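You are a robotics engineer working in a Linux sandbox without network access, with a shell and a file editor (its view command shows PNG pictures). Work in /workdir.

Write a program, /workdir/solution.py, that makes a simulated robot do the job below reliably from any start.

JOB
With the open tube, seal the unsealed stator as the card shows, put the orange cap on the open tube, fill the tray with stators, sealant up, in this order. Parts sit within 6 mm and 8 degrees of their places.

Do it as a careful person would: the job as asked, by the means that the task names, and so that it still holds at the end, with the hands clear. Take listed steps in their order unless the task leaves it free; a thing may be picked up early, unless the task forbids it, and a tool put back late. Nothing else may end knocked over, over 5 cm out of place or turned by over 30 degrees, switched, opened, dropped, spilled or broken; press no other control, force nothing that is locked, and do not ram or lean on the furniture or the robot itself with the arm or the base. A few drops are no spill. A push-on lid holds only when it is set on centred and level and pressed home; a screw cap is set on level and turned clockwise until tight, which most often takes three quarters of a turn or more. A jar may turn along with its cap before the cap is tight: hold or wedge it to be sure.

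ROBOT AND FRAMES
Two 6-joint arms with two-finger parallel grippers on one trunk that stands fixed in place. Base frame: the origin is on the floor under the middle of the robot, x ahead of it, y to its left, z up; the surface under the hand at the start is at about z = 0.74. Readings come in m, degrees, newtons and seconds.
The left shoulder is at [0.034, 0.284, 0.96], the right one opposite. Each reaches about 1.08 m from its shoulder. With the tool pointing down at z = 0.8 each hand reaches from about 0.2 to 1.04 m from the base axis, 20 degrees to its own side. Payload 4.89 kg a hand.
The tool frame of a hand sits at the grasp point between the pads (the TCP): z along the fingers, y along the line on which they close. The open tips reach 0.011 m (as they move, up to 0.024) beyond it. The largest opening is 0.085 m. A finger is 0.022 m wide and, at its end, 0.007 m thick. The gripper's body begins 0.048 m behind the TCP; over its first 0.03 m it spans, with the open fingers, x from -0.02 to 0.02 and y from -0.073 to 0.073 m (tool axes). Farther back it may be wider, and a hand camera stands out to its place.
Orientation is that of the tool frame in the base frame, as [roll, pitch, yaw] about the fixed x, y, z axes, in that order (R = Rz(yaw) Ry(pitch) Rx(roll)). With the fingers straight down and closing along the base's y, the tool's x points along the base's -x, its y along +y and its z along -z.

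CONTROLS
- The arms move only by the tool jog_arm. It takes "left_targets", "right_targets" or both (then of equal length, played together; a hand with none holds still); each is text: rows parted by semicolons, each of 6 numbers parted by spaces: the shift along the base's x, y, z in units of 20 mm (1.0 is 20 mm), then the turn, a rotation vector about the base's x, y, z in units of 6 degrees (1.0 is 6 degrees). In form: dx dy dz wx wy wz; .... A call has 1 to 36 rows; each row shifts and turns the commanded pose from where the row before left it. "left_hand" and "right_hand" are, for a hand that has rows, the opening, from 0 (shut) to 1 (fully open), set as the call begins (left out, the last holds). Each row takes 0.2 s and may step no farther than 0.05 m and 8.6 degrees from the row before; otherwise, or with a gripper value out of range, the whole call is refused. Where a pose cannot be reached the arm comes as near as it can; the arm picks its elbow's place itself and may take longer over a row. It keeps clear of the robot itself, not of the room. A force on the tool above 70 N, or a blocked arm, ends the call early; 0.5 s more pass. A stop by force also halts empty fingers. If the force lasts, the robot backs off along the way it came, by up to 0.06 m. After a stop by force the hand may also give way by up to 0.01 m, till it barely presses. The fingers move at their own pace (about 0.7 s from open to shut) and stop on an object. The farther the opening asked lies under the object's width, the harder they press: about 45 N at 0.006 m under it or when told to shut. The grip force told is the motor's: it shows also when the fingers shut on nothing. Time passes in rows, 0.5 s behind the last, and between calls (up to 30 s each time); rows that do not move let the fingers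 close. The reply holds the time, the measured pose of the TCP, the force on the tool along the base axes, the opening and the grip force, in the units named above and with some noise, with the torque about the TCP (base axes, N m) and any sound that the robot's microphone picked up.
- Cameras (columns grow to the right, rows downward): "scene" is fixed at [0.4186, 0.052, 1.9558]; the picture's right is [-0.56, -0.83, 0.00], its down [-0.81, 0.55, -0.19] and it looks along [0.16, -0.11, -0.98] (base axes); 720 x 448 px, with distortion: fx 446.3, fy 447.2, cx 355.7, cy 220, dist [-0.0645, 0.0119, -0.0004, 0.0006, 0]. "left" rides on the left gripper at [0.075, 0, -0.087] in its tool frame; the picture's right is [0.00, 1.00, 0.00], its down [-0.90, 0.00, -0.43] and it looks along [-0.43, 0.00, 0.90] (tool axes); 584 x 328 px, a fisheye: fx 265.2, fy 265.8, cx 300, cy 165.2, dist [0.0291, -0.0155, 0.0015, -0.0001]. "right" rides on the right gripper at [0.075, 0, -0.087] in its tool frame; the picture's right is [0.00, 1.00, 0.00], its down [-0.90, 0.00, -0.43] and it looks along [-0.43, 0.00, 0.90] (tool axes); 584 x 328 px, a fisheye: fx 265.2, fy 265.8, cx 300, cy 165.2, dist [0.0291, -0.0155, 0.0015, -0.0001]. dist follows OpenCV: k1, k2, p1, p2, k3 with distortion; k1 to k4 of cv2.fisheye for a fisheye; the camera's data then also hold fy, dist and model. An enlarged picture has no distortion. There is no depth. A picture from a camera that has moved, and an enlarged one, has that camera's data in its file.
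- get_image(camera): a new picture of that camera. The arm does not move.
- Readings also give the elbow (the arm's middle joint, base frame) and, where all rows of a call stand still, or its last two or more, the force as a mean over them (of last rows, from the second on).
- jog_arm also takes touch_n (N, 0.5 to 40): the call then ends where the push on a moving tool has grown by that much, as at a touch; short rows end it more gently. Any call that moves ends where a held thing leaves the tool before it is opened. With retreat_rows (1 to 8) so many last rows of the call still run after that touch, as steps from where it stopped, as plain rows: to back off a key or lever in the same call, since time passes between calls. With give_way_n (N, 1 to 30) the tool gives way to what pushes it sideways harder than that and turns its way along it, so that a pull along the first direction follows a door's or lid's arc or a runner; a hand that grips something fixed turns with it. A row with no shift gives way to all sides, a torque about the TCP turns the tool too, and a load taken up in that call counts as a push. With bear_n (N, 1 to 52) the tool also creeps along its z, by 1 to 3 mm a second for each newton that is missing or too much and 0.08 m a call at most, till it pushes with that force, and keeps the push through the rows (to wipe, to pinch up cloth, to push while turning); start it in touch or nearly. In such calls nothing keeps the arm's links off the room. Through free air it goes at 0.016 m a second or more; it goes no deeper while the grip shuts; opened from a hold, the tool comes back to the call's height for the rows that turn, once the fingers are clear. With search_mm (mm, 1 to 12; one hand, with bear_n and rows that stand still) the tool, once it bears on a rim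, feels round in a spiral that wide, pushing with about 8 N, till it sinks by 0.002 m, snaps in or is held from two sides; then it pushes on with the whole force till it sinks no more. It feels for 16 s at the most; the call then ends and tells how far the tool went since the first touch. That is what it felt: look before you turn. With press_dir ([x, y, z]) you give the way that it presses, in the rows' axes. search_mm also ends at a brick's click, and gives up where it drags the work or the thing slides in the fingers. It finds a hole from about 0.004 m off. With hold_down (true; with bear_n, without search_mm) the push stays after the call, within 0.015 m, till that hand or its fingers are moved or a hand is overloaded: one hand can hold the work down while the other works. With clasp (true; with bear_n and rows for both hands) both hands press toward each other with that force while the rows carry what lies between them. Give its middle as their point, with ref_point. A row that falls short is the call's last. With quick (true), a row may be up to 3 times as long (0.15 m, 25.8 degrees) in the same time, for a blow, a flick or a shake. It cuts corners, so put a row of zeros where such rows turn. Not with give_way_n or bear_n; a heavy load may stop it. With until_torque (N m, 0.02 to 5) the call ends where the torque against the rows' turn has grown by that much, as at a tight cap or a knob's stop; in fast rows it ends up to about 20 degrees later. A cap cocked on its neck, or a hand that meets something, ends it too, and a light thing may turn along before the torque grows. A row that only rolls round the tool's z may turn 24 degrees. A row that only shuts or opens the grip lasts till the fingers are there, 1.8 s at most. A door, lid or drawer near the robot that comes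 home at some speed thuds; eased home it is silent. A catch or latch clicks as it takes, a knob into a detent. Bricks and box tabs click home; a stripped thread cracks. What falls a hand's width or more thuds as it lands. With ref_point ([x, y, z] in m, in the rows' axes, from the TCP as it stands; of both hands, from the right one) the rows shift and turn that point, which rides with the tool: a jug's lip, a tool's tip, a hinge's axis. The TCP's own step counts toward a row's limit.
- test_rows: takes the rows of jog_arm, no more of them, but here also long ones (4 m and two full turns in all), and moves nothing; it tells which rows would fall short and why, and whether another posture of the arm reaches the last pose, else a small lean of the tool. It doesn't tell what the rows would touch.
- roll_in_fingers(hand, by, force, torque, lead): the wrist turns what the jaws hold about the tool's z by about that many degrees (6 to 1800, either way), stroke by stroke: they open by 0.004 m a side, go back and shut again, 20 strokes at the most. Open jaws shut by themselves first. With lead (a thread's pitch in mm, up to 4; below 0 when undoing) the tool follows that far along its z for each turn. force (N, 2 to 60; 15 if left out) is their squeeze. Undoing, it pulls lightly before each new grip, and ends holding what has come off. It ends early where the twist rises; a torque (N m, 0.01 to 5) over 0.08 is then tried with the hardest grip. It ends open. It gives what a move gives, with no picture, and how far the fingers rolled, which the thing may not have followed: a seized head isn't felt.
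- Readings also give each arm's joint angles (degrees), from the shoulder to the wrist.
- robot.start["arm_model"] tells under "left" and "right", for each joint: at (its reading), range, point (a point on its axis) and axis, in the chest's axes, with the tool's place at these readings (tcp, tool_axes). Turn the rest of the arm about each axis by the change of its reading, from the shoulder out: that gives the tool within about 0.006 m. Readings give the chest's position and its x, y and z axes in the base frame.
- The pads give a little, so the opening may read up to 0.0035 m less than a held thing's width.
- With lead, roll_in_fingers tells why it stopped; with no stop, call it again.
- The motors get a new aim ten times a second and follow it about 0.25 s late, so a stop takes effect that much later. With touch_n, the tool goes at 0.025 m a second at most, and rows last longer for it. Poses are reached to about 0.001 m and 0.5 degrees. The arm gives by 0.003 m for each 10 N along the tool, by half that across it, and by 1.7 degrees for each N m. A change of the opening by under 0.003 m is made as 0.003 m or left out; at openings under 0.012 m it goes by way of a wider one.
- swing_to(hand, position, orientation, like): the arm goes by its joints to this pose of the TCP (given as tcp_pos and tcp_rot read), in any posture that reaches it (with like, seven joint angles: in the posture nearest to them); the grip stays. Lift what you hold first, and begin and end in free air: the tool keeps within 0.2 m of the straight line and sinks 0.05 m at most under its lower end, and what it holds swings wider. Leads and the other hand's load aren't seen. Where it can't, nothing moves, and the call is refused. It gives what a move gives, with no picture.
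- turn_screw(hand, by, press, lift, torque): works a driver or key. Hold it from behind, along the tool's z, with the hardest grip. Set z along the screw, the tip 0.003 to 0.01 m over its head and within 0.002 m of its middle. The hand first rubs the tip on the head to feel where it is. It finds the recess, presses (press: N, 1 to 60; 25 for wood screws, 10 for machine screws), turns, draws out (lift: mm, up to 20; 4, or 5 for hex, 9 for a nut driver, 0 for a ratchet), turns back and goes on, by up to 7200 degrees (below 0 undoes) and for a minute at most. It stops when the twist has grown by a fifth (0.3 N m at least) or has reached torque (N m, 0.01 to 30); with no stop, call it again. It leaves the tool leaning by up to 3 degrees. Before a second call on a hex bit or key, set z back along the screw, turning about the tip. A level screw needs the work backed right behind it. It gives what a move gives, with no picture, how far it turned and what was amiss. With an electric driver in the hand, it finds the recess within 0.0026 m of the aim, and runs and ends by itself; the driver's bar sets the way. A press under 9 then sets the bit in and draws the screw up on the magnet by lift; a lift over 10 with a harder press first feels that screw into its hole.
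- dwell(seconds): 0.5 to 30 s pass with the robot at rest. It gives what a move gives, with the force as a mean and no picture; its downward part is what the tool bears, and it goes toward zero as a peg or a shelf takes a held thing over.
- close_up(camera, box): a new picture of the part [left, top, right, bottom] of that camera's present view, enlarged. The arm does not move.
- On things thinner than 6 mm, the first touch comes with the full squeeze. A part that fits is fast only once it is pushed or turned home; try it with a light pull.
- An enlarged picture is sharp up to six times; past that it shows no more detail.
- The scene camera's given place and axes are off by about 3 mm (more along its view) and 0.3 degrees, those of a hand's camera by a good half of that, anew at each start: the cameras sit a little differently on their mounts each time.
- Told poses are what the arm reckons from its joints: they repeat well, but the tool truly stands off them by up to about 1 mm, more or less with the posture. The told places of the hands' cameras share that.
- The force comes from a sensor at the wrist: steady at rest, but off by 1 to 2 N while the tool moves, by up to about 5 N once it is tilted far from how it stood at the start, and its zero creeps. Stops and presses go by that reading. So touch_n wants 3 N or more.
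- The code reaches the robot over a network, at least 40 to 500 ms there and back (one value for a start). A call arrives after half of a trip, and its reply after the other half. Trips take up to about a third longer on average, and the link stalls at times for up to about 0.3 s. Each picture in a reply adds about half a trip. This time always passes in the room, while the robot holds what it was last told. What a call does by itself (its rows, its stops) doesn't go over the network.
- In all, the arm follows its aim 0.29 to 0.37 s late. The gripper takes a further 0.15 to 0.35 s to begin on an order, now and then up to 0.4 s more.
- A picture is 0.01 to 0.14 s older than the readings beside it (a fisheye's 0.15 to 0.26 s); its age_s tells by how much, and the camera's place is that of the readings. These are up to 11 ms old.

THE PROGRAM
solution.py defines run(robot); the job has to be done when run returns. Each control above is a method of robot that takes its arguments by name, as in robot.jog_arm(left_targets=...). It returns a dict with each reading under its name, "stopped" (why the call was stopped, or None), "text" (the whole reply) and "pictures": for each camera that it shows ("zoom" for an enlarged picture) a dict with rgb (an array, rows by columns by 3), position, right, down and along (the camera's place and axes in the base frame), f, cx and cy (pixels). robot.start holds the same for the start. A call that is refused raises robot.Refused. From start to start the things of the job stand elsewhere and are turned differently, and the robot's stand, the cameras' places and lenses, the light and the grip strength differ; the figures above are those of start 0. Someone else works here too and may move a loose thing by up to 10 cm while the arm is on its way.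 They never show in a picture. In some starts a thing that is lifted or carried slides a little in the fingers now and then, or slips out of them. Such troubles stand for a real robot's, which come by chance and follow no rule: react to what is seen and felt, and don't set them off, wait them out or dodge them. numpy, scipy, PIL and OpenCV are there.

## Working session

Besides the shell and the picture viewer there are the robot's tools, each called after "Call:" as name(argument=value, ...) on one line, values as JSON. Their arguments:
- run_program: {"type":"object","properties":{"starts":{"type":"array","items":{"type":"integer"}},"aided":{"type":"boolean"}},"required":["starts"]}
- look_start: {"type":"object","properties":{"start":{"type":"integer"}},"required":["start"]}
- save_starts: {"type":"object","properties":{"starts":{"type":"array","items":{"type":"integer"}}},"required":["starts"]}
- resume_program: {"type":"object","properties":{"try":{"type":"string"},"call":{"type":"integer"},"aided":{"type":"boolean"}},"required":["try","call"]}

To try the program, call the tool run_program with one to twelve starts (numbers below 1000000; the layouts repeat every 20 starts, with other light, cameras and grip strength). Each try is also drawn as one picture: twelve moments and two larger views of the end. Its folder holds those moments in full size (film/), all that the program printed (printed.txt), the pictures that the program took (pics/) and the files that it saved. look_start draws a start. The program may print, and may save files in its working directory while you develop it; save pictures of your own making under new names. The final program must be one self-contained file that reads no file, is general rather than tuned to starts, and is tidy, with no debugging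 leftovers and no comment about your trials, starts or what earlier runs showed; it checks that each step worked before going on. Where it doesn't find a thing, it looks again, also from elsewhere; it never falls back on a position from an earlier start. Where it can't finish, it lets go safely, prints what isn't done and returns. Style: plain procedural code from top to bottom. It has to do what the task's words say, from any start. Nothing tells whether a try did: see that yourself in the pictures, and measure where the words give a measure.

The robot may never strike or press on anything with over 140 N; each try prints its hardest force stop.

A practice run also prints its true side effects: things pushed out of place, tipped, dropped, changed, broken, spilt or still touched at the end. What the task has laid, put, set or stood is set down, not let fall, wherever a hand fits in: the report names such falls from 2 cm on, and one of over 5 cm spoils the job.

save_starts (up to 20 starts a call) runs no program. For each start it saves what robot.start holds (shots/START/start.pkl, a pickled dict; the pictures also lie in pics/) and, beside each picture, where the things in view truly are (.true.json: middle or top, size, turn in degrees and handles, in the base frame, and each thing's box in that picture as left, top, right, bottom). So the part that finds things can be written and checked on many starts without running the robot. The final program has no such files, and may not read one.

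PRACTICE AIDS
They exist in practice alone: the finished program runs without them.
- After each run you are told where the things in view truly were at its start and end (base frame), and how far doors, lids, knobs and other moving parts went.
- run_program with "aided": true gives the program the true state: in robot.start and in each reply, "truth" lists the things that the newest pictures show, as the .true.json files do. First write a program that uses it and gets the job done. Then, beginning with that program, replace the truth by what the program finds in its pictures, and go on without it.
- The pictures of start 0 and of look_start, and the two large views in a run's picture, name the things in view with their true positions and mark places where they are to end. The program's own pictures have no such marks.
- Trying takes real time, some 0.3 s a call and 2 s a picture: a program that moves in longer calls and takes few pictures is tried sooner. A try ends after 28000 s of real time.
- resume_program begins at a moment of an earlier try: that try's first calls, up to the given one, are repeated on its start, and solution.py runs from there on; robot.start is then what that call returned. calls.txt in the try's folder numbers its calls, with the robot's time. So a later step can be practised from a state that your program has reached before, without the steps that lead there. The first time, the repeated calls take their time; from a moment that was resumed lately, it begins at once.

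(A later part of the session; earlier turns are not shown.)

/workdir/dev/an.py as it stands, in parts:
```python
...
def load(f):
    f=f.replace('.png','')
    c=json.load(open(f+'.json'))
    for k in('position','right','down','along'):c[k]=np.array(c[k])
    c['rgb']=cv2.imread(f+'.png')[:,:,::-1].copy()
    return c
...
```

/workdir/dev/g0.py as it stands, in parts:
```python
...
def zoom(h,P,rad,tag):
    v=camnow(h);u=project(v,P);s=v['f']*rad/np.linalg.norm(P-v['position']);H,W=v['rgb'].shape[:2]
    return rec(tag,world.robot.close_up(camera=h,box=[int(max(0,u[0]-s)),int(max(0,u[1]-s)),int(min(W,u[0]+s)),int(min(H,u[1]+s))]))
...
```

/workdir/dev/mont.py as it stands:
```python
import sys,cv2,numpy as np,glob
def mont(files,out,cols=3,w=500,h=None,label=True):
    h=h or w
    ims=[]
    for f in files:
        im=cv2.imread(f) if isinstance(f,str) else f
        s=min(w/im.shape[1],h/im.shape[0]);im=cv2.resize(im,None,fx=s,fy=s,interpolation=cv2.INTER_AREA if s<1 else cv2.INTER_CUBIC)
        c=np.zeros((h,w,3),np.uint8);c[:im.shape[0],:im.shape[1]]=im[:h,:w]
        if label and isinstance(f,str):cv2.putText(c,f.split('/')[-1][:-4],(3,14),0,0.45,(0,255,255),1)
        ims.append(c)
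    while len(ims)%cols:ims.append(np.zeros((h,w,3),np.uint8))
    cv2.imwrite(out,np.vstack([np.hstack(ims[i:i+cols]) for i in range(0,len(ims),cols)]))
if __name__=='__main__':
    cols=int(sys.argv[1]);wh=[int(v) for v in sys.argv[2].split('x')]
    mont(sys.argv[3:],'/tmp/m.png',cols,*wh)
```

View /tmp/m.png

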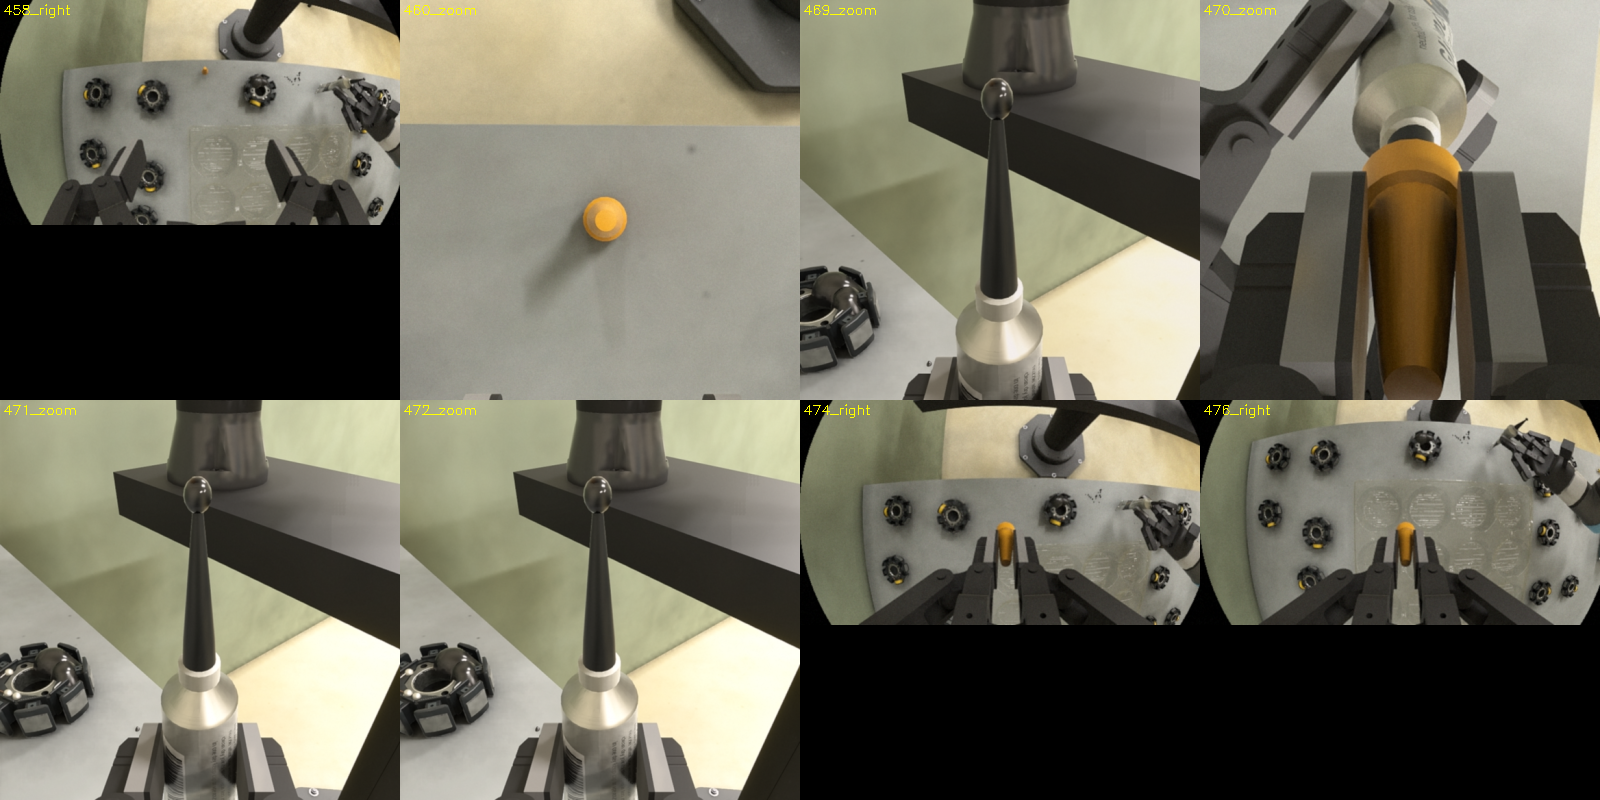

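```bash
cd /workdir; grep "grip l" runs/029_start0/log.txt | grep -v "0.0360\|0.0450" | awk '{printf "%s:%s/%s/%s  ",$1,$5,$6,$7}'; echo; sed -n 1,200p dev/kin.py | grep -n "^def " ; python3 dev/mont.py 5 330x330 $(python3 - <<'EOF'
import glob,json
F=sorted(glob.glob('/workdir/runs/029_start0/pics/*zoom.png'))
out=[]
for f in F:
    c=json.load(open(f[:-4]+'.json'))
    if abs(c['position'][2]-0.987)<.004: out.append(f)
print(*out[:10])
EOF
)
```

```text
63.9:0.0276/w0.0295/g5.9  148.4:0.0245/w0.0284/g21.7  150.2:0.0276/w0.0276/g0.0  183.9:0.0276/w0.0300/g6.9  217.3:0.0245/w0.0288/g20.3  219.0:0.0276/w0.0276/g0.1  252.4:0.0276/w0.0295/g5.8  285.6:0.0245/w0.0293/g23.3  287.3:0.0276/w0.0276/g0.1  321.1:0.0276/w0.0288/g3.2  328.0:0.0266/w0.0288/g5.5  373.8:0.0235/w0.0284/g23.0  375.5:0.0266/w0.0267/g0.1  409.5:0.0266/w0.0280/g2.0  416.3:0.0256/w0.0276/g6.2  449.9:0.0225/w0.0272/g21.8  451.8:0.0256/w0.0260/g0.1  485.3:0.0256/w0.0267/g3.3  491.8:0.0246/w0.0265/g9.8  498.2:0.0257/w0.0267/g3.1  505.3:0.0247/w0.0265/g5.9  555.6:0.0242/w0.0265/g8.4  636.7:0.0242/w0.0267/g11.7  643.9:0.0257/w0.0265/g0.9  650.1:0.0247/w0.0256/g2.4  657.6:0.0240/w0.0256/g5.9  738.6:0.0850/w0.0848/g0.0  
5:def fk(h,q):
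12:def ik(h,p,R,q0):
17:def path(h,poses,n=6):
26:def layout(k):
```

View /tmp/m.png

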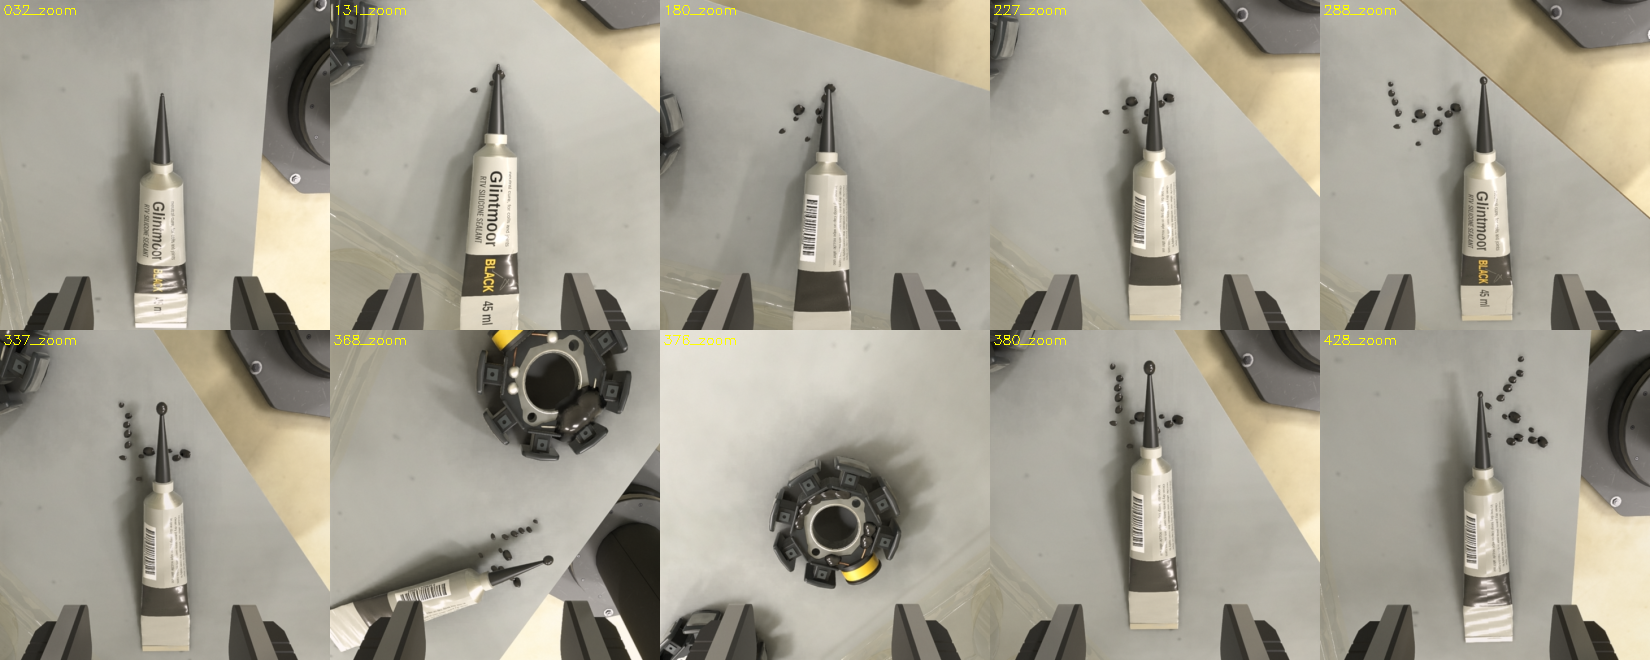

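```bash
cd /workdir/dev; wc -l parts/*; cat build.sh; cat parts/p1.py
```

```text
  136 parts/p1.py
  126 parts/p2a.py
   60 parts/p2b.py
   97 parts/p2c.py
  147 parts/p3a.py
  168 parts/p3b.py
  127 parts/p3c.py
  137 parts/p3d.py
  998 total
#!/bin/sh
cd /workdir; cat dev/parts/p1.py dev/parts/p2?.py dev/parts/p3?.py "$@" > solution.py; python3 -c "import ast;ast.parse(open('solution.py').read())"; wc -l solution.py
"""Seal the bare stator's eight joints, cap the tube, and fill the tray with twelve stators."""
from types import SimpleNamespace

import cv2
import numpy as np
from scipy.spatial.transform import Rotation

UP = np.array([0.0, 0.0, 1.0])
STILL = "0 0 0 0 0 0"
OPEN = 0.085
BASES = {"left": np.array([0.06, 0.42]), "right": np.array([0.06, -0.42])}
MOUNT = np.array([0.075, 0.0, -0.087])  # a hand's camera in its tool frame
TABLE = 0.74
TRAY = np.array([0.1905, 0.2305, 0.02])  # half length, half width and height of the rim
POCKETS = np.array([[x, y, 0.001] for x in (-0.12, 0, 0.12) for y in (-0.165, -0.055, 0.055, 0.165)])
# The card's red spots: radius (mm), angle from the tape, and the height (mm) at which a bead takes.
JOINTS = [(20.6, -33.9, 24.5), (20.6, 38.8, 24.5), (20.6, 60.8, 24.5), (22.0, 140.5, 22.2),
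          (22.6, 160.0, 22.6), (22.0, 183.3, 22.2), (22.6, 204.8, 22.6), (22.0, 228.0, 22.2)]

world = SimpleNamespace()


# Geometry

def heading(angle):
    return np.array([np.cos(np.radians(angle)), np.sin(np.radians(angle)), 0.0])


def bearing(vector):
    return np.degrees(np.arctan2(vector[1], vector[0]))


def wrap(angle, around=0.0):
    return around + (angle - around + 180) % 360 - 180


def apart(one, other):
    """Distance as seen from above."""
    return np.linalg.norm(np.asarray(one)[..., :2] - np.asarray(other)[..., :2], axis=-1)


def at_height(place, height):
    return np.r_[place[:2], height]


def attitude(yaw, tilt):
    """Tool axes: fingers down and leaning toward the bearing yaw by tilt, with the camera behind them."""
    return Rotation.from_euler("ZY", [yaw, 180 - tilt], degrees=True).as_matrix()


# Arms

def reading(hand, name):
    return np.array(world.readings[f"{hand}_{name}"], float)


def tool(hand):
    axes = Rotation.from_euler("xyz", reading(hand, "tcp_rot"), degrees=True).as_matrix()
    return reading(hand, "tcp_pos"), axes


def stance(hand):
    """Yaw and tilt of the tool; the yaw counts whole turns of the wrist."""
    axes, joints = tool(hand)[1], reading(hand, "joint angles")
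    twist = joints[6] - joints[0] if hand == "left" else joints[0] - joints[6]
    yaw = wrap(bearing(axes[:, 1]) - 90, twist)
    return yaw, np.degrees(np.arctan2(axes[:, 2] @ heading(yaw), -axes[2, 2]))


def holds(hand):
    return reading(hand, "gripper_force") > 2.5 and reading(hand, "width") > 0.005


def jog(hand, rows, opening=None, **guards):
    """Play the rows; tell whether they ran to their end."""
    if opening is not None:
        guards[f"{hand}_hand"] = float(np.clip(opening / OPEN, 0, 1))
    world.readings = world.robot.jog_arm(**{f"{hand}_targets": ";".join(rows)}, **guards)
    return not world.readings["stopped"]


def row(shift, turn=(0.0, 0.0, 0.0)):
    return " ".join(f"{value:.5f}" for value in np.r_[np.divide(shift, 0.02), np.degrees(turn) / 6])


def move(hand, place, yaw=None, tilt=None, opening=None, step=0.04, **guards):
    """Take the TCP straight to a place and let it settle; tell whether it got there."""
    start, axes = tool(hand)
    first = np.array(stance(hand))
    last = np.array([first[0] if yaw is None else yaw, first[1] if tilt is None else tilt])
    count = int(max(np.linalg.norm(place - start) / step, np.linalg.norm(last - first) / 7)) + 1
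    rows = []
    for share in np.linspace(0, 1, count + 1)[1:]:
        following = attitude(*(first + share * (last - first)))
        rows.append(row((place - start) / count, Rotation.from_matrix(following @ axes.T).as_rotvec()))
        axes = following
    rows += [STILL] * 2
    ran = all(jog(hand, rows[i:i + 36], opening, **guards) for i in range(0, len(rows), 36))
    return ran and np.linalg.norm(tool(hand)[0] - place) < 0.005


def lower(hand, place, force=4):
    """Go the last bit slowly, stopping at a touch."""
    return move(hand, place, step=0.005, touch_n=force)


def rise(hand, height):
    tcp = tool(hand)[0]
    return tcp[2] > height or move(hand, at_height(tcp, height))


def grip(hand, opening):
    jog(hand, [STILL], opening)


def pause(seconds):
    world.readings = world.robot.dwell(seconds=seconds)


def park(hand):
    rise(hand, TABLE + 0.13)
    move(hand, np.array([0.42, 0.5 if hand == "left" else world.wall + 0.27, TABLE + 0.34]), 0, 0, OPEN)


# Pictures

def project(view, points):
    """Pixels at which a picture shows points of the base frame."""
    x, y, z = np.moveaxis((points - view["position"]) @ view["axes"], -1, 0)
    radius = np.hypot(x, y) + 1e-12
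    if view.get("model") == "fisheye":
        angle = np.arctan2(radius, z)
        scale = angle * np.polyval([*view["dist"][::-1], 1], angle ** 2) / radius
    else:
        scale = 1 / np.maximum(z, 1e-6)
    return np.stack([view["f"] * x * scale + view["cx"], view.get("fy", view["f"]) * y * scale + view["cy"]], -1)
```

```bash
cd /workdir/dev; cat parts/p2a.py parts/p2b.py
```

```text
def develop(picture):
    """A picture with its camera's axes and its three channels, all free of the exposure."""
    red, green, blue = np.moveaxis(picture["rgb"].astype(np.float32) + 8, -1, 0)
    return dict(picture, position=np.array(picture["position"], float),
                axes=np.column_stack([picture["right"], picture["down"], picture["along"]]),
                light=np.log(red + green + blue), yellow=np.log((red + green) / 2 / blue), orange=np.log(red / green))


def photo(hand, place=None, radius=None):
    """A picture from a hand's camera, whole or enlarged around a place."""
    tcp, axes = tool(hand)
    if place is None:
        picture = world.robot.get_image(camera=hand)["pictures"][hand]
    else:
        lens, local = world.lens[hand], (place - tcp) @ axes
        half = np.clip(lens["f"] * radius / np.linalg.norm(local - MOUNT), 24, 150)
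        middle = np.clip(project(lens, local), half, np.subtract(lens["light"].shape[::-1], half))
        box = [int(edge) for edge in np.r_[middle - half, middle + half]]
        picture = world.robot.close_up(camera=hand, box=box)["pictures"]["zoom"]
    view = develop(picture)
    view["position"] += axes @ world.mount_error[hand]
    return view


def look_down(hand, spot, tilt=-25):
    """A wide view from high over a spot."""
    sideways = (-0.1, 0.55) if hand == "left" else (world.wall + 0.25, 0.05)
    eye = np.array([np.clip(spot[0], 0.42, 0.76), np.clip(spot[1], *sideways), TABLE + 0.43])
    rise(hand, TABLE + 0.12)
    move(hand, eye - attitude(0, tilt) @ MOUNT, 0, tilt)
    return photo(hand)


def outlooks(hand, spot):
    """Wide views of a spot, each from somewhere else."""
    for shift in ((0.05, 0), (0.2, 0.08), (-0.05, -0.15), (-0.05, 0.18), (0.25, -0.18), (0.3, 0.25)):
        yield look_down(hand, spot[:2] + shift)


def sample(view, channel, points, blur=0.0):
    """A channel's values at points of the base frame, smoothed over blur; NaN outside the picture."""
    image = view[channel]
    sigma = blur * view["f"] / np.linalg.norm(points.reshape(-1, 3)[0] - view["position"])
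    if sigma > 0.4:
        image = cv2.GaussianBlur(image, (0, 0), sigma)
    pixels = project(view, points).astype(np.float32).reshape(-1, points.shape[-2], 2)
    return cv2.remap(image, pixels, None, cv2.INTER_LINEAR, borderValue=np.nan).reshape(points.shape[:-1])


def polar(radius, angle, height):
    """Points in metres, from radii and heights in millimetres and angles in degrees."""
    radius, angle, height = np.broadcast_arrays(radius, np.radians(angle), height)
    return np.stack([radius * np.cos(angle), radius * np.sin(angle), height], -1).reshape(-1, 3) / 1000


def unit(vectors):
    return vectors / np.linalg.norm(vectors, axis=-1, keepdims=True)


def frame(poses, eye=None):
    """Axes of a thing. A pose is x, y, z, then the yaw and the lean about the base's x and y.

    A round thing's pose ends with its axis instead: that is its z, and its x faces the eye.
    """
    if eye is not None:
        along = unit(poses[..., 3:])
        sideways = unit(np.cross(along, eye - poses[..., :3]))
        return np.stack([np.cross(sideways, along), sideways, along], -1)
    lean = Rotation.from_rotvec(np.radians(poses[..., [4, 5, 5]] * [1, 1, 0]))
    return (lean * Rotation.from_rotvec(np.radians(poses[..., 3:4]) * UP)).as_matrix()


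def placed(poses, points, eye=None):
    return poses[..., None, :3] + points @ np.swapaxes(frame(poses, eye), -1, -2)


def likeness(views, model, poses, scale):
    """How well the pictures show a model at each pose, from -1 to 1.

    A model lists pairs of points, the first higher than the second in a channel by about some contrast.
    """
    total = weights = 0.0
    for channel, high, low, contrast, weight in model(1000 * scale):
        for view in views:
            points = placed(poses, np.vstack([high, low]), view["position"] if model in ROUND else None)
            values = sample(view, channel, points, scale / 2)
            steps = np.nan_to_num(values[..., :len(high)] - values[..., len(high):]) / contrast
            total = total + weight * np.mean(steps / (1 + np.abs(steps)), -1)
            weights += weight
    return total / weights


def scatter(centre, reach, count):
    """Poses strewn evenly around one."""
    return centre + np.multiply(reach, np.random.default_rng(0).uniform(-1, 1, (count, len(centre))))


def fit(views, model, seeds, spread, scale, finest, count=300):
    """Breed the best poses, in ever smaller steps and ever finer detail; give the best and its likeness."""
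    dice = np.random.default_rng(0)
    poses, spread = np.atleast_2d(seeds), np.array(spread, float)
    for _ in range(16):
        poses = poses[np.argsort(-likeness(views, model, poses, scale))[:count // 15]]
        parents, aunts, uncles = poses[dice.integers(len(poses), size=(3, count))]
        poses = np.vstack([poses, parents + 0.5 * (aunts - uncles) * dice.integers(2, size=(count, 1))
                           + spread * dice.normal(size=parents.shape) * dice.random((count, 1))])
        spread, scale = spread * 0.8, max(finest, scale * 0.8)
    scores = likeness(views, model, poses, finest)
    return poses[np.argmax(scores)], scores.max()


def plan(centre, reach, cells):
    """A level square of points."""
    steps = np.linspace(-reach, reach, cells)
    return centre + np.stack(np.meshgrid(steps, steps, 0, indexing="ij"), -1)[:, :, 0]


def patches(view, centre, reach, level):
    """Points and area of each patch on a level square that is yellower than the bench by that much."""
    grid = plan(centre, reach, 500)
    mask = np.nan_to_num(sample(view, "yellow", grid), nan=-9) > np.median(view["yellow"]) + level
    count, labels = cv2.connectedComponents(mask.astype(np.uint8))
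    points, labels = grid[mask], labels[mask]
    return [(points[labels == label], np.sum(labels == label) * (reach / 250) ** 2) for label in range(1, count)]


# What the things look like; gap is the fineness of detail in millimetres

def blot_model(gap):
    """A stator from afar: a dark disc with a yellow tape."""
    around, tape = np.arange(0, 360, 10), np.linspace(-14, 14, 5)
    return [("light", polar(45 + gap, around, 13), polar(33, around, 20), 0.5, min(1.5, gap / 2)),
            ("yellow", polar(33, tape, 25 - tape ** 2 / 50), polar(33, tape + 180, 25), 0.5, 1)]


def stator_model(gap):
    """A stator from near: also the hub's bright ring, its two holes and the dots on the poles."""
    twice, cross = np.arange(0, 720, 15), polar(1, [0, 90, 180, 270], 0)
    beside = 14.9 + np.where(twice < 360, -1, 1) * (0.8 + 1.4 * gap)
    holes = polar(19.4, np.repeat([-67.5, 112.5], 4), 20.6)
    dots = polar(31.3, np.repeat(np.arange(45, 360, 45), 4), 23.6)
    pairs = [("light", polar(14.9 + gap / 4, twice, 21), polar(beside, twice, 21), 0.5, 2),
             ("light", holes + (2.6 + gap / 2) * np.tile(cross, (2, 1)), holes, 0.5, 1),
             ("light", dots + 1.8 * np.tile(cross, (7, 1)), dots, 0.3, 1)]
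    return blot_model(gap) + pairs[:3 if gap < 1.5 else 2]


def tray_model(gap):
    """The clear tray is yellower than the bench, most so along its rim."""
    runs = np.linspace(-0.95, 0.95, 25)
    rim = np.array([point for side in (-1, 1) for run in runs for point in ([side, run, 1], [run, side, 1])])
    outward = np.trunc(rim) * [1, 1, 0] * (1 + gap) / 1000
    return [("yellow", rim * TRAY - outward, rim * TRAY + outward, 0.05, 1)]


def flanks(radii, heights, offset):
    return polar(np.maximum(np.tile(radii, 2) + offset, 0), np.repeat([90, -90], len(radii)), np.tile(heights, 2))


def nozzle_model(gap):
    """The tube's dark cone, from its tip to the white neck."""
    run, front = np.linspace(5, 38, 16), np.linspace(-45, 45, 5)
    radii = 1.25 + run * 3.75 / 40
    return [("light", flanks(radii, run, 0.2 + gap), flanks(radii, run, -0.2 - gap), 0.5, 2),
            ("light", polar(5, front, 40.2 + gap), polar(5, front, 39.8 - gap), 0.5, 1)]


def tube_model(gap):
    """The nozzle, and the black band near the tail."""
    across = np.tile([-10, -7, 7, 10], 2)
    ends, outward = np.repeat([118, 142], 4), np.repeat([-1, 1], 4) * (3 + gap)
    band = [polar(np.hypot(across, 6), np.degrees(np.arctan2(across, 6)), ends + side * outward) for side in (1, -1)]
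    return nozzle_model(gap) + [("light", *band, 0.5, 1.5)]


def cap_model(gap):
    """The orange cap, from its mouth up."""
    run, front = np.r_[np.linspace(1.5, 7, 6), np.linspace(12, 38, 8)], np.linspace(-60, 60, 7)
    radii = np.where(run < 9, 7, np.interp(run, [9, 40], [5.75, 3.5]))
    return [("yellow", flanks(radii, run, -0.2 - gap), flanks(radii, run, 0.2 + gap), 0.5, 2),
            ("yellow", polar(7, front, 0.2 + gap), polar(7, front, -0.2 - gap), 0.5, 1)]


ROUND = (nozzle_model, tube_model, cap_model)
```

```bash
cd /workdir/dev; cat parts/p2c.py parts/p3a.py
```

```text
# Finding things in pictures

def fit_stator(view, guess, reach, rise=0.0, lean=0.0):
    """The pose of the stator near a guess, and its likeness."""
    seeds = scatter(np.r_[guess[:3], 0, 0, 0], [reach, reach, rise, 180, lean, lean], 20000 if lean else 4000)
    spread = np.array([0.003, 0.003, min(rise, 0.005), 15, min(lean, 8), min(lean, 8)])
    pose, _ = fit([view], stator_model, seeds, spread, 0.003, 0.0003, 600)
    return fit([view], stator_model, pose, spread / 4, 0.0005, 0.0003)


def free_fit(view, pose):
    """A stator's pose refined in all six of its freedoms, and its likeness."""
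    return fit([view], stator_model, pose, [0.001, 0.001, 0.003, 2, 3, 3], 0.001, 0.0003)


def hub(pose):
    return placed(pose, 0.021 * UP[None])[0]


def lean(pose):
    return np.hypot(pose[4], pose[5])


def bare_joints(view, pose):
    """How many of a stator's joints still shine."""
    around = plan(np.zeros(3), 0.001, 5).reshape(-1, 3)
    radii, angles, _ = np.transpose(JOINTS)
    joints = sample(view, "light", placed(pose, polar(radii, angles, 22.5))[:, None] + around)
    plastic = sample(view, "light", placed(pose, polar(23, [85, 95, 245, 255], 21))[:, None] + around)
    return np.sum(np.median(joints, 1) > np.median(plastic) + 0.7)


def fit_tray(view, guess):
    seeds = scatter(np.r_[guess[:2], TABLE, 0, 0, 0], [0.16, 0.16, 0, 30, 0, 0], 10000)
    return fit([view], tray_model, seeds, [0.01, 0.01, 0, 3, 0, 0], 0.015, 0.0015)


def yellow_spots(view, level):
    found = patches(view, at_height(view["position"], TABLE + 0.02), 0.45, level)
    return [points.mean(0) for points, area in found if 30e-6 < area < 1200e-6]


def spot_stators(view):
    """Places in a wide view where a tape may belong to a stator, each with its likeness."""
    found = []
    for tape in yellow_spots(view, 0.7):
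        seeds = [np.r_[at_height(tape - 0.033 * heading(yaw), TABLE), yaw, 0, 0] for yaw in range(0, 360, 10)]
        pose, score = fit([view], blot_model, seeds, [0.004, 0.004, 0, 8, 0, 0], 0.005, 0.004, 60)
        found.append((pose[:3], score))
    return found


def lying(tip, yaw):
    """The pose of a tube on the bench with its tail toward yaw."""
    return np.r_[at_height(tip, TABLE + 0.0195), heading(yaw) - 0.105 * UP]


def spot_tube(view, guess):
    """The pose of the lying tube in a wide view, sought by the yellow word on its band and around a guess."""
    seeds = [lying(word - 0.13 * heading(yaw), yaw) for word in yellow_spots(view, 0.25) for yaw in range(0, 360, 3)]
    seeds += [lying(pose, pose[2]) for pose in scatter(np.r_[guess[:2], 0], [0.1, 0.1, 180], 20000)]
    return fit([view], tube_model, seeds[:32000], [0.004, 0.004, 0, 0.03, 0.03, 0], 0.004, 0.0015, 600)


def spot_caps(view, guess, reach):
    """The points of each orange patch that has a cap's size, the nearest to the guess first."""
    found = [points for points, area in patches(view, at_height(guess, TABLE + 0.01), reach, 0.5)
             if 70e-6 < area < 900e-6
             and 0.26 < np.median(sample(view, "orange", points[:, None])) - np.median(view["orange"]) < 0.6]
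    return sorted(found, key=lambda points: apart(points.mean(0), guess))


def spot_wall(view):
    """The y at which the bench ends at the wall on the right, and how clearly the colour changes there."""
    below = view["position"] + 0.25 * view["axes"][:, 2]
    grid = plan(at_height(below - [0, 0.35, 0], TABLE), 0.3, 301)[75:-75]
    steps = 0.0
    for channel in ("yellow", "orange"):
        values = sample(view, channel, grid, 0.002)
        steps = steps + np.abs(np.median(np.nan_to_num(values[:, 6:] - values[:, :-6]), 0))
    return grid[0, 3 + np.argmax(steps), 1], steps.max()


def bead_volume(view, pose):
    """Cubic millimetres of the round bead at the nozzle's tip."""
    radii, sinks, sides = (values.reshape(-1, 1) for values in np.meshgrid(
        np.arange(0.8, 4, 0.04), np.linspace(-0.5, 1.5, 21), np.linspace(-0.4, 0.4, 5)))
    arc = np.radians(np.linspace(-100, 100, 21))
    brightness = []
    for reach in (radii + 0.15, radii - 0.15):
        across, along = sides + reach * np.sin(arc), radii * (sinks - 1) - reach * np.cos(arc)
        points = placed(pose, polar(across, 90, along), view["position"]).reshape(len(radii), -1, 3)
        brightness.append(sample(view, "light", points, 0.00005))
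    best = np.argmax(np.mean(np.minimum(np.nan_to_num(brightness[0] - brightness[1]), 0.6), 1))
    return 4.19 * radii[best, 0] ** 3


# Getting to know the place

def get_bearings(robot):
    """Note how the cameras sit on the hands, and find the wall, the tray and the row of things before it."""
    world.robot, world.readings = robot, robot.start
    world.lens, world.mount_error, world.seated = {}, {}, set()
    for hand in BASES:
        view, (tcp, axes) = develop(robot.start["pictures"][hand]), tool(hand)
        world.lens[hand] = dict(view, position=(view["position"] - tcp) @ axes, axes=axes.T @ view["axes"])
        world.mount_error[hand] = np.zeros(3)
    world.wall, clearness = spot_wall(develop(robot.start["pictures"]["right"]))
    for tilt in (-10, -25):
        if clearness < 0.05:
            move("right", tool("right")[0] + 0.04 * UP, 0, tilt)
            world.wall, clearness = spot_wall(photo("right"))
    if clearness < 0.05:
        raise RuntimeError("the end of the bench was not found")
    world.tray = np.r_[(tool("left")[0] + tool("right")[0]) / 2 + [0.1, 0, 0], 0, 0, 0]
    park("left")
    see_tray("right")


def see_tray(hand):
    """Find where the tray stands now; give the wide view."""
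    side = 1 if hand == "left" else -1
    for shift in ((-0.08, 0.1), (-0.08, 0.1), (0, 0), (-0.16, 0.04), (0.06, 0.16), (-0.1, -0.1)):
        guess = world.tray
        view = look_down(hand, guess[:2] + np.multiply(shift, [1, side]), -12)
        pose, score = fit_tray(view, guess)
        if score > 0.27:
            world.tray = pose
            if apart(pose, guess) < 0.06:
                return view
    raise RuntimeError("the tray was not found")


def on_tray(place, margin):
    return np.all(np.abs((place - world.tray[:3]) @ frame(world.tray))[:2] < TRAY[:2] + margin)


def strain(hand, place, yaw, tilt):
    """How ill a stance suits a place: by the arm's reach and twist, the wall, and the card behind the tray."""
    axes = attitude(yaw, tilt)
    wrist = place - 0.242 * axes[:, 2]
    reach, outward = apart(wrist, BASES[hand]), bearing(wrist[:2] - BASES[hand])
    way = outward - np.degrees(np.arcsin(min(0.134 / reach, 1)))
    forearm = wrist + 0.19 * heading(way - 90) - 0.1 * heading(way)
    rightmost = min(forearm[1], (place + axes @ MOUNT)[1] - 0.02)
    excess = [reach - 0.88, 3 * (world.wall + 0.025 - rightmost), wrist[0] - world.tray[0] - 0.16,
              (abs(yaw - outward) - 135) / 500, (tilt - 20) / 200]
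    return 1000 * np.maximum(excess, 0).sum() + abs(tilt) + tilt / 10 + abs(yaw - outward) / 30


def pocket_stance(hand, pocket, tilt):
    """Strain, yaw and lowest TCP height for a pocket; fingers go deeper where they lie toward other pockets."""
    options = []
    for turn in (-90, 0, 90):
        roomy = abs(POCKETS[pocket, 0 if turn else 1]) < 0.1
        yaw, height = world.tray[3] + turn, TABLE + (0.0365 if roomy else 0.0435) + 0.00017 * abs(tilt)
        options.append((strain(hand, placed(world.tray, POCKETS)[pocket], yaw, tilt) + 5 * (not roomy), yaw, height))
    return min(options)


def plan_grasp(hand, pose, others=(), pocket=None):
    """Yaw and tilt for taking a stator, and the tilt at which the hand will then hold it level."""
    normal = frame(pose)[:, 2] if lean(pose) > 8 else UP
    yaws = (bearing(normal), bearing(-normal)) if lean(pose) > 8 else range(-135, 136, 15)
    skews = {skew: abs(skew) if pocket is None else pocket_stance(hand, pocket, skew)[0] for skew in range(-33, 25, 3)}
    options = []
    for yaw in yaws:
        square = np.degrees(np.arctan2(-normal @ heading(yaw), normal[2]))
        crowding = 0.0
        for finger in hub(pose) + np.outer([-0.047, 0.047], heading(yaw + 90)):
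            crowding += sum(2000 * max(0, 0.058 - apart(finger, other)) for other in others)
            crowding += 10 * sum(on_tray(finger, margin) for margin in (0.005, 0.012, 0.02))
        options += [(strain(hand, hub(pose), yaw, square + skew) + cost + crowding, yaw, square + skew, skew)
                    for skew, cost in skews.items()]
    return min(options)[1:]


def inspect(hand, place, others=(), pocket=None):
    """Hover over a stator and look closely; give its pose and the picture, or None for a pose."""
    pose = np.r_[at_height(place, TABLE), 0, 0, 0]
    for _ in range(3):
        yaw, tilt, _ = plan_grasp(hand, pose, others, pocket)
        move(hand, hub(pose) - 0.11 * attitude(yaw, tilt)[:, 2], yaw, tilt, OPEN)
        view, guess = photo(hand, hub(pose), 0.075), pose
        pose, score = fit_stator(view, at_height(guess, TABLE), 0.03)
        if score < 0.57:
            raised = fit_stator(view, at_height(guess, TABLE + 0.025), 0.035, 0.025, 50)
            pose, score = max(free_fit(view, pose), raised, key=lambda found: found[1])
        if score > 0.5 and apart(hub(pose), hub(guess)) < 0.02 and apart(pose[4:], guess[4:]) < 10:
            return pose, view
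        if score < 0.28:
            break
    return None, view


def find_stator(guess, wanted):
    """With the right hand, the pose of the stator nearest to a guess whose close picture is as wanted."""
    tried = []
    for view in outlooks("right", guess):
        places = [place for place, score in spot_stators(view) if score > 0.45 and apart(place, guess) < 0.25]
        for place in sorted(places, key=lambda place: apart(place, guess)):
            if all(apart(place, other) > 0.02 for other in tried):
                pose, close = inspect("right", place)
                if pose is not None and wanted(close, pose):
                    return pose
                if pose is not None:
                    tried.append(pose)
    raise RuntimeError("the unsealed stator was not found")


def calibrate(hand, pose):
    """Correct a camera's place on its hand by three looks at a stator on the bench; tell whether they agree."""
    equations, targets = [], []
    for yaw in (-90, 0, 90):
        move(hand, hub(pose) + 0.11 * UP, yaw, 0)
        view = photo(hand, hub(pose), 0.05)
        found, score = free_fit(view, fit_stator(view, pose, 0.01)[0])
        if score < 0.5:
            return False
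        equations.append(np.hstack([tool(hand)[1], -np.eye(3)[:, :2]]))
        targets.append((TABLE + 0.021) * UP - hub(found))
    equations, targets = np.vstack(equations), np.concatenate(targets)
    solution = np.linalg.lstsq(equations, targets, rcond=None)[0]
    if np.abs(equations @ solution - targets).max() > 0.002:
        return False
    world.mount_error[hand] += solution[:3]
    pose[:2] = solution[3:]
    return True


def find_unsealed():
    """Find the stator with bare joints, and calibrate both cameras on it."""
    pose, waiting = world.tray - [0.28, 0, 0, 0, 0, 0], ["right", "left"]
    for _ in range(4):
        pose = find_stator(pose, lambda view, found: bare_joints(view, found) >= 3)
        if "right" in waiting and calibrate("right", pose):
            waiting.remove("right")
        park("right")
        if "right" not in waiting and calibrate("left", pose):
            return pose
        park("left")
    raise RuntimeError("the cameras could not be calibrated")
```

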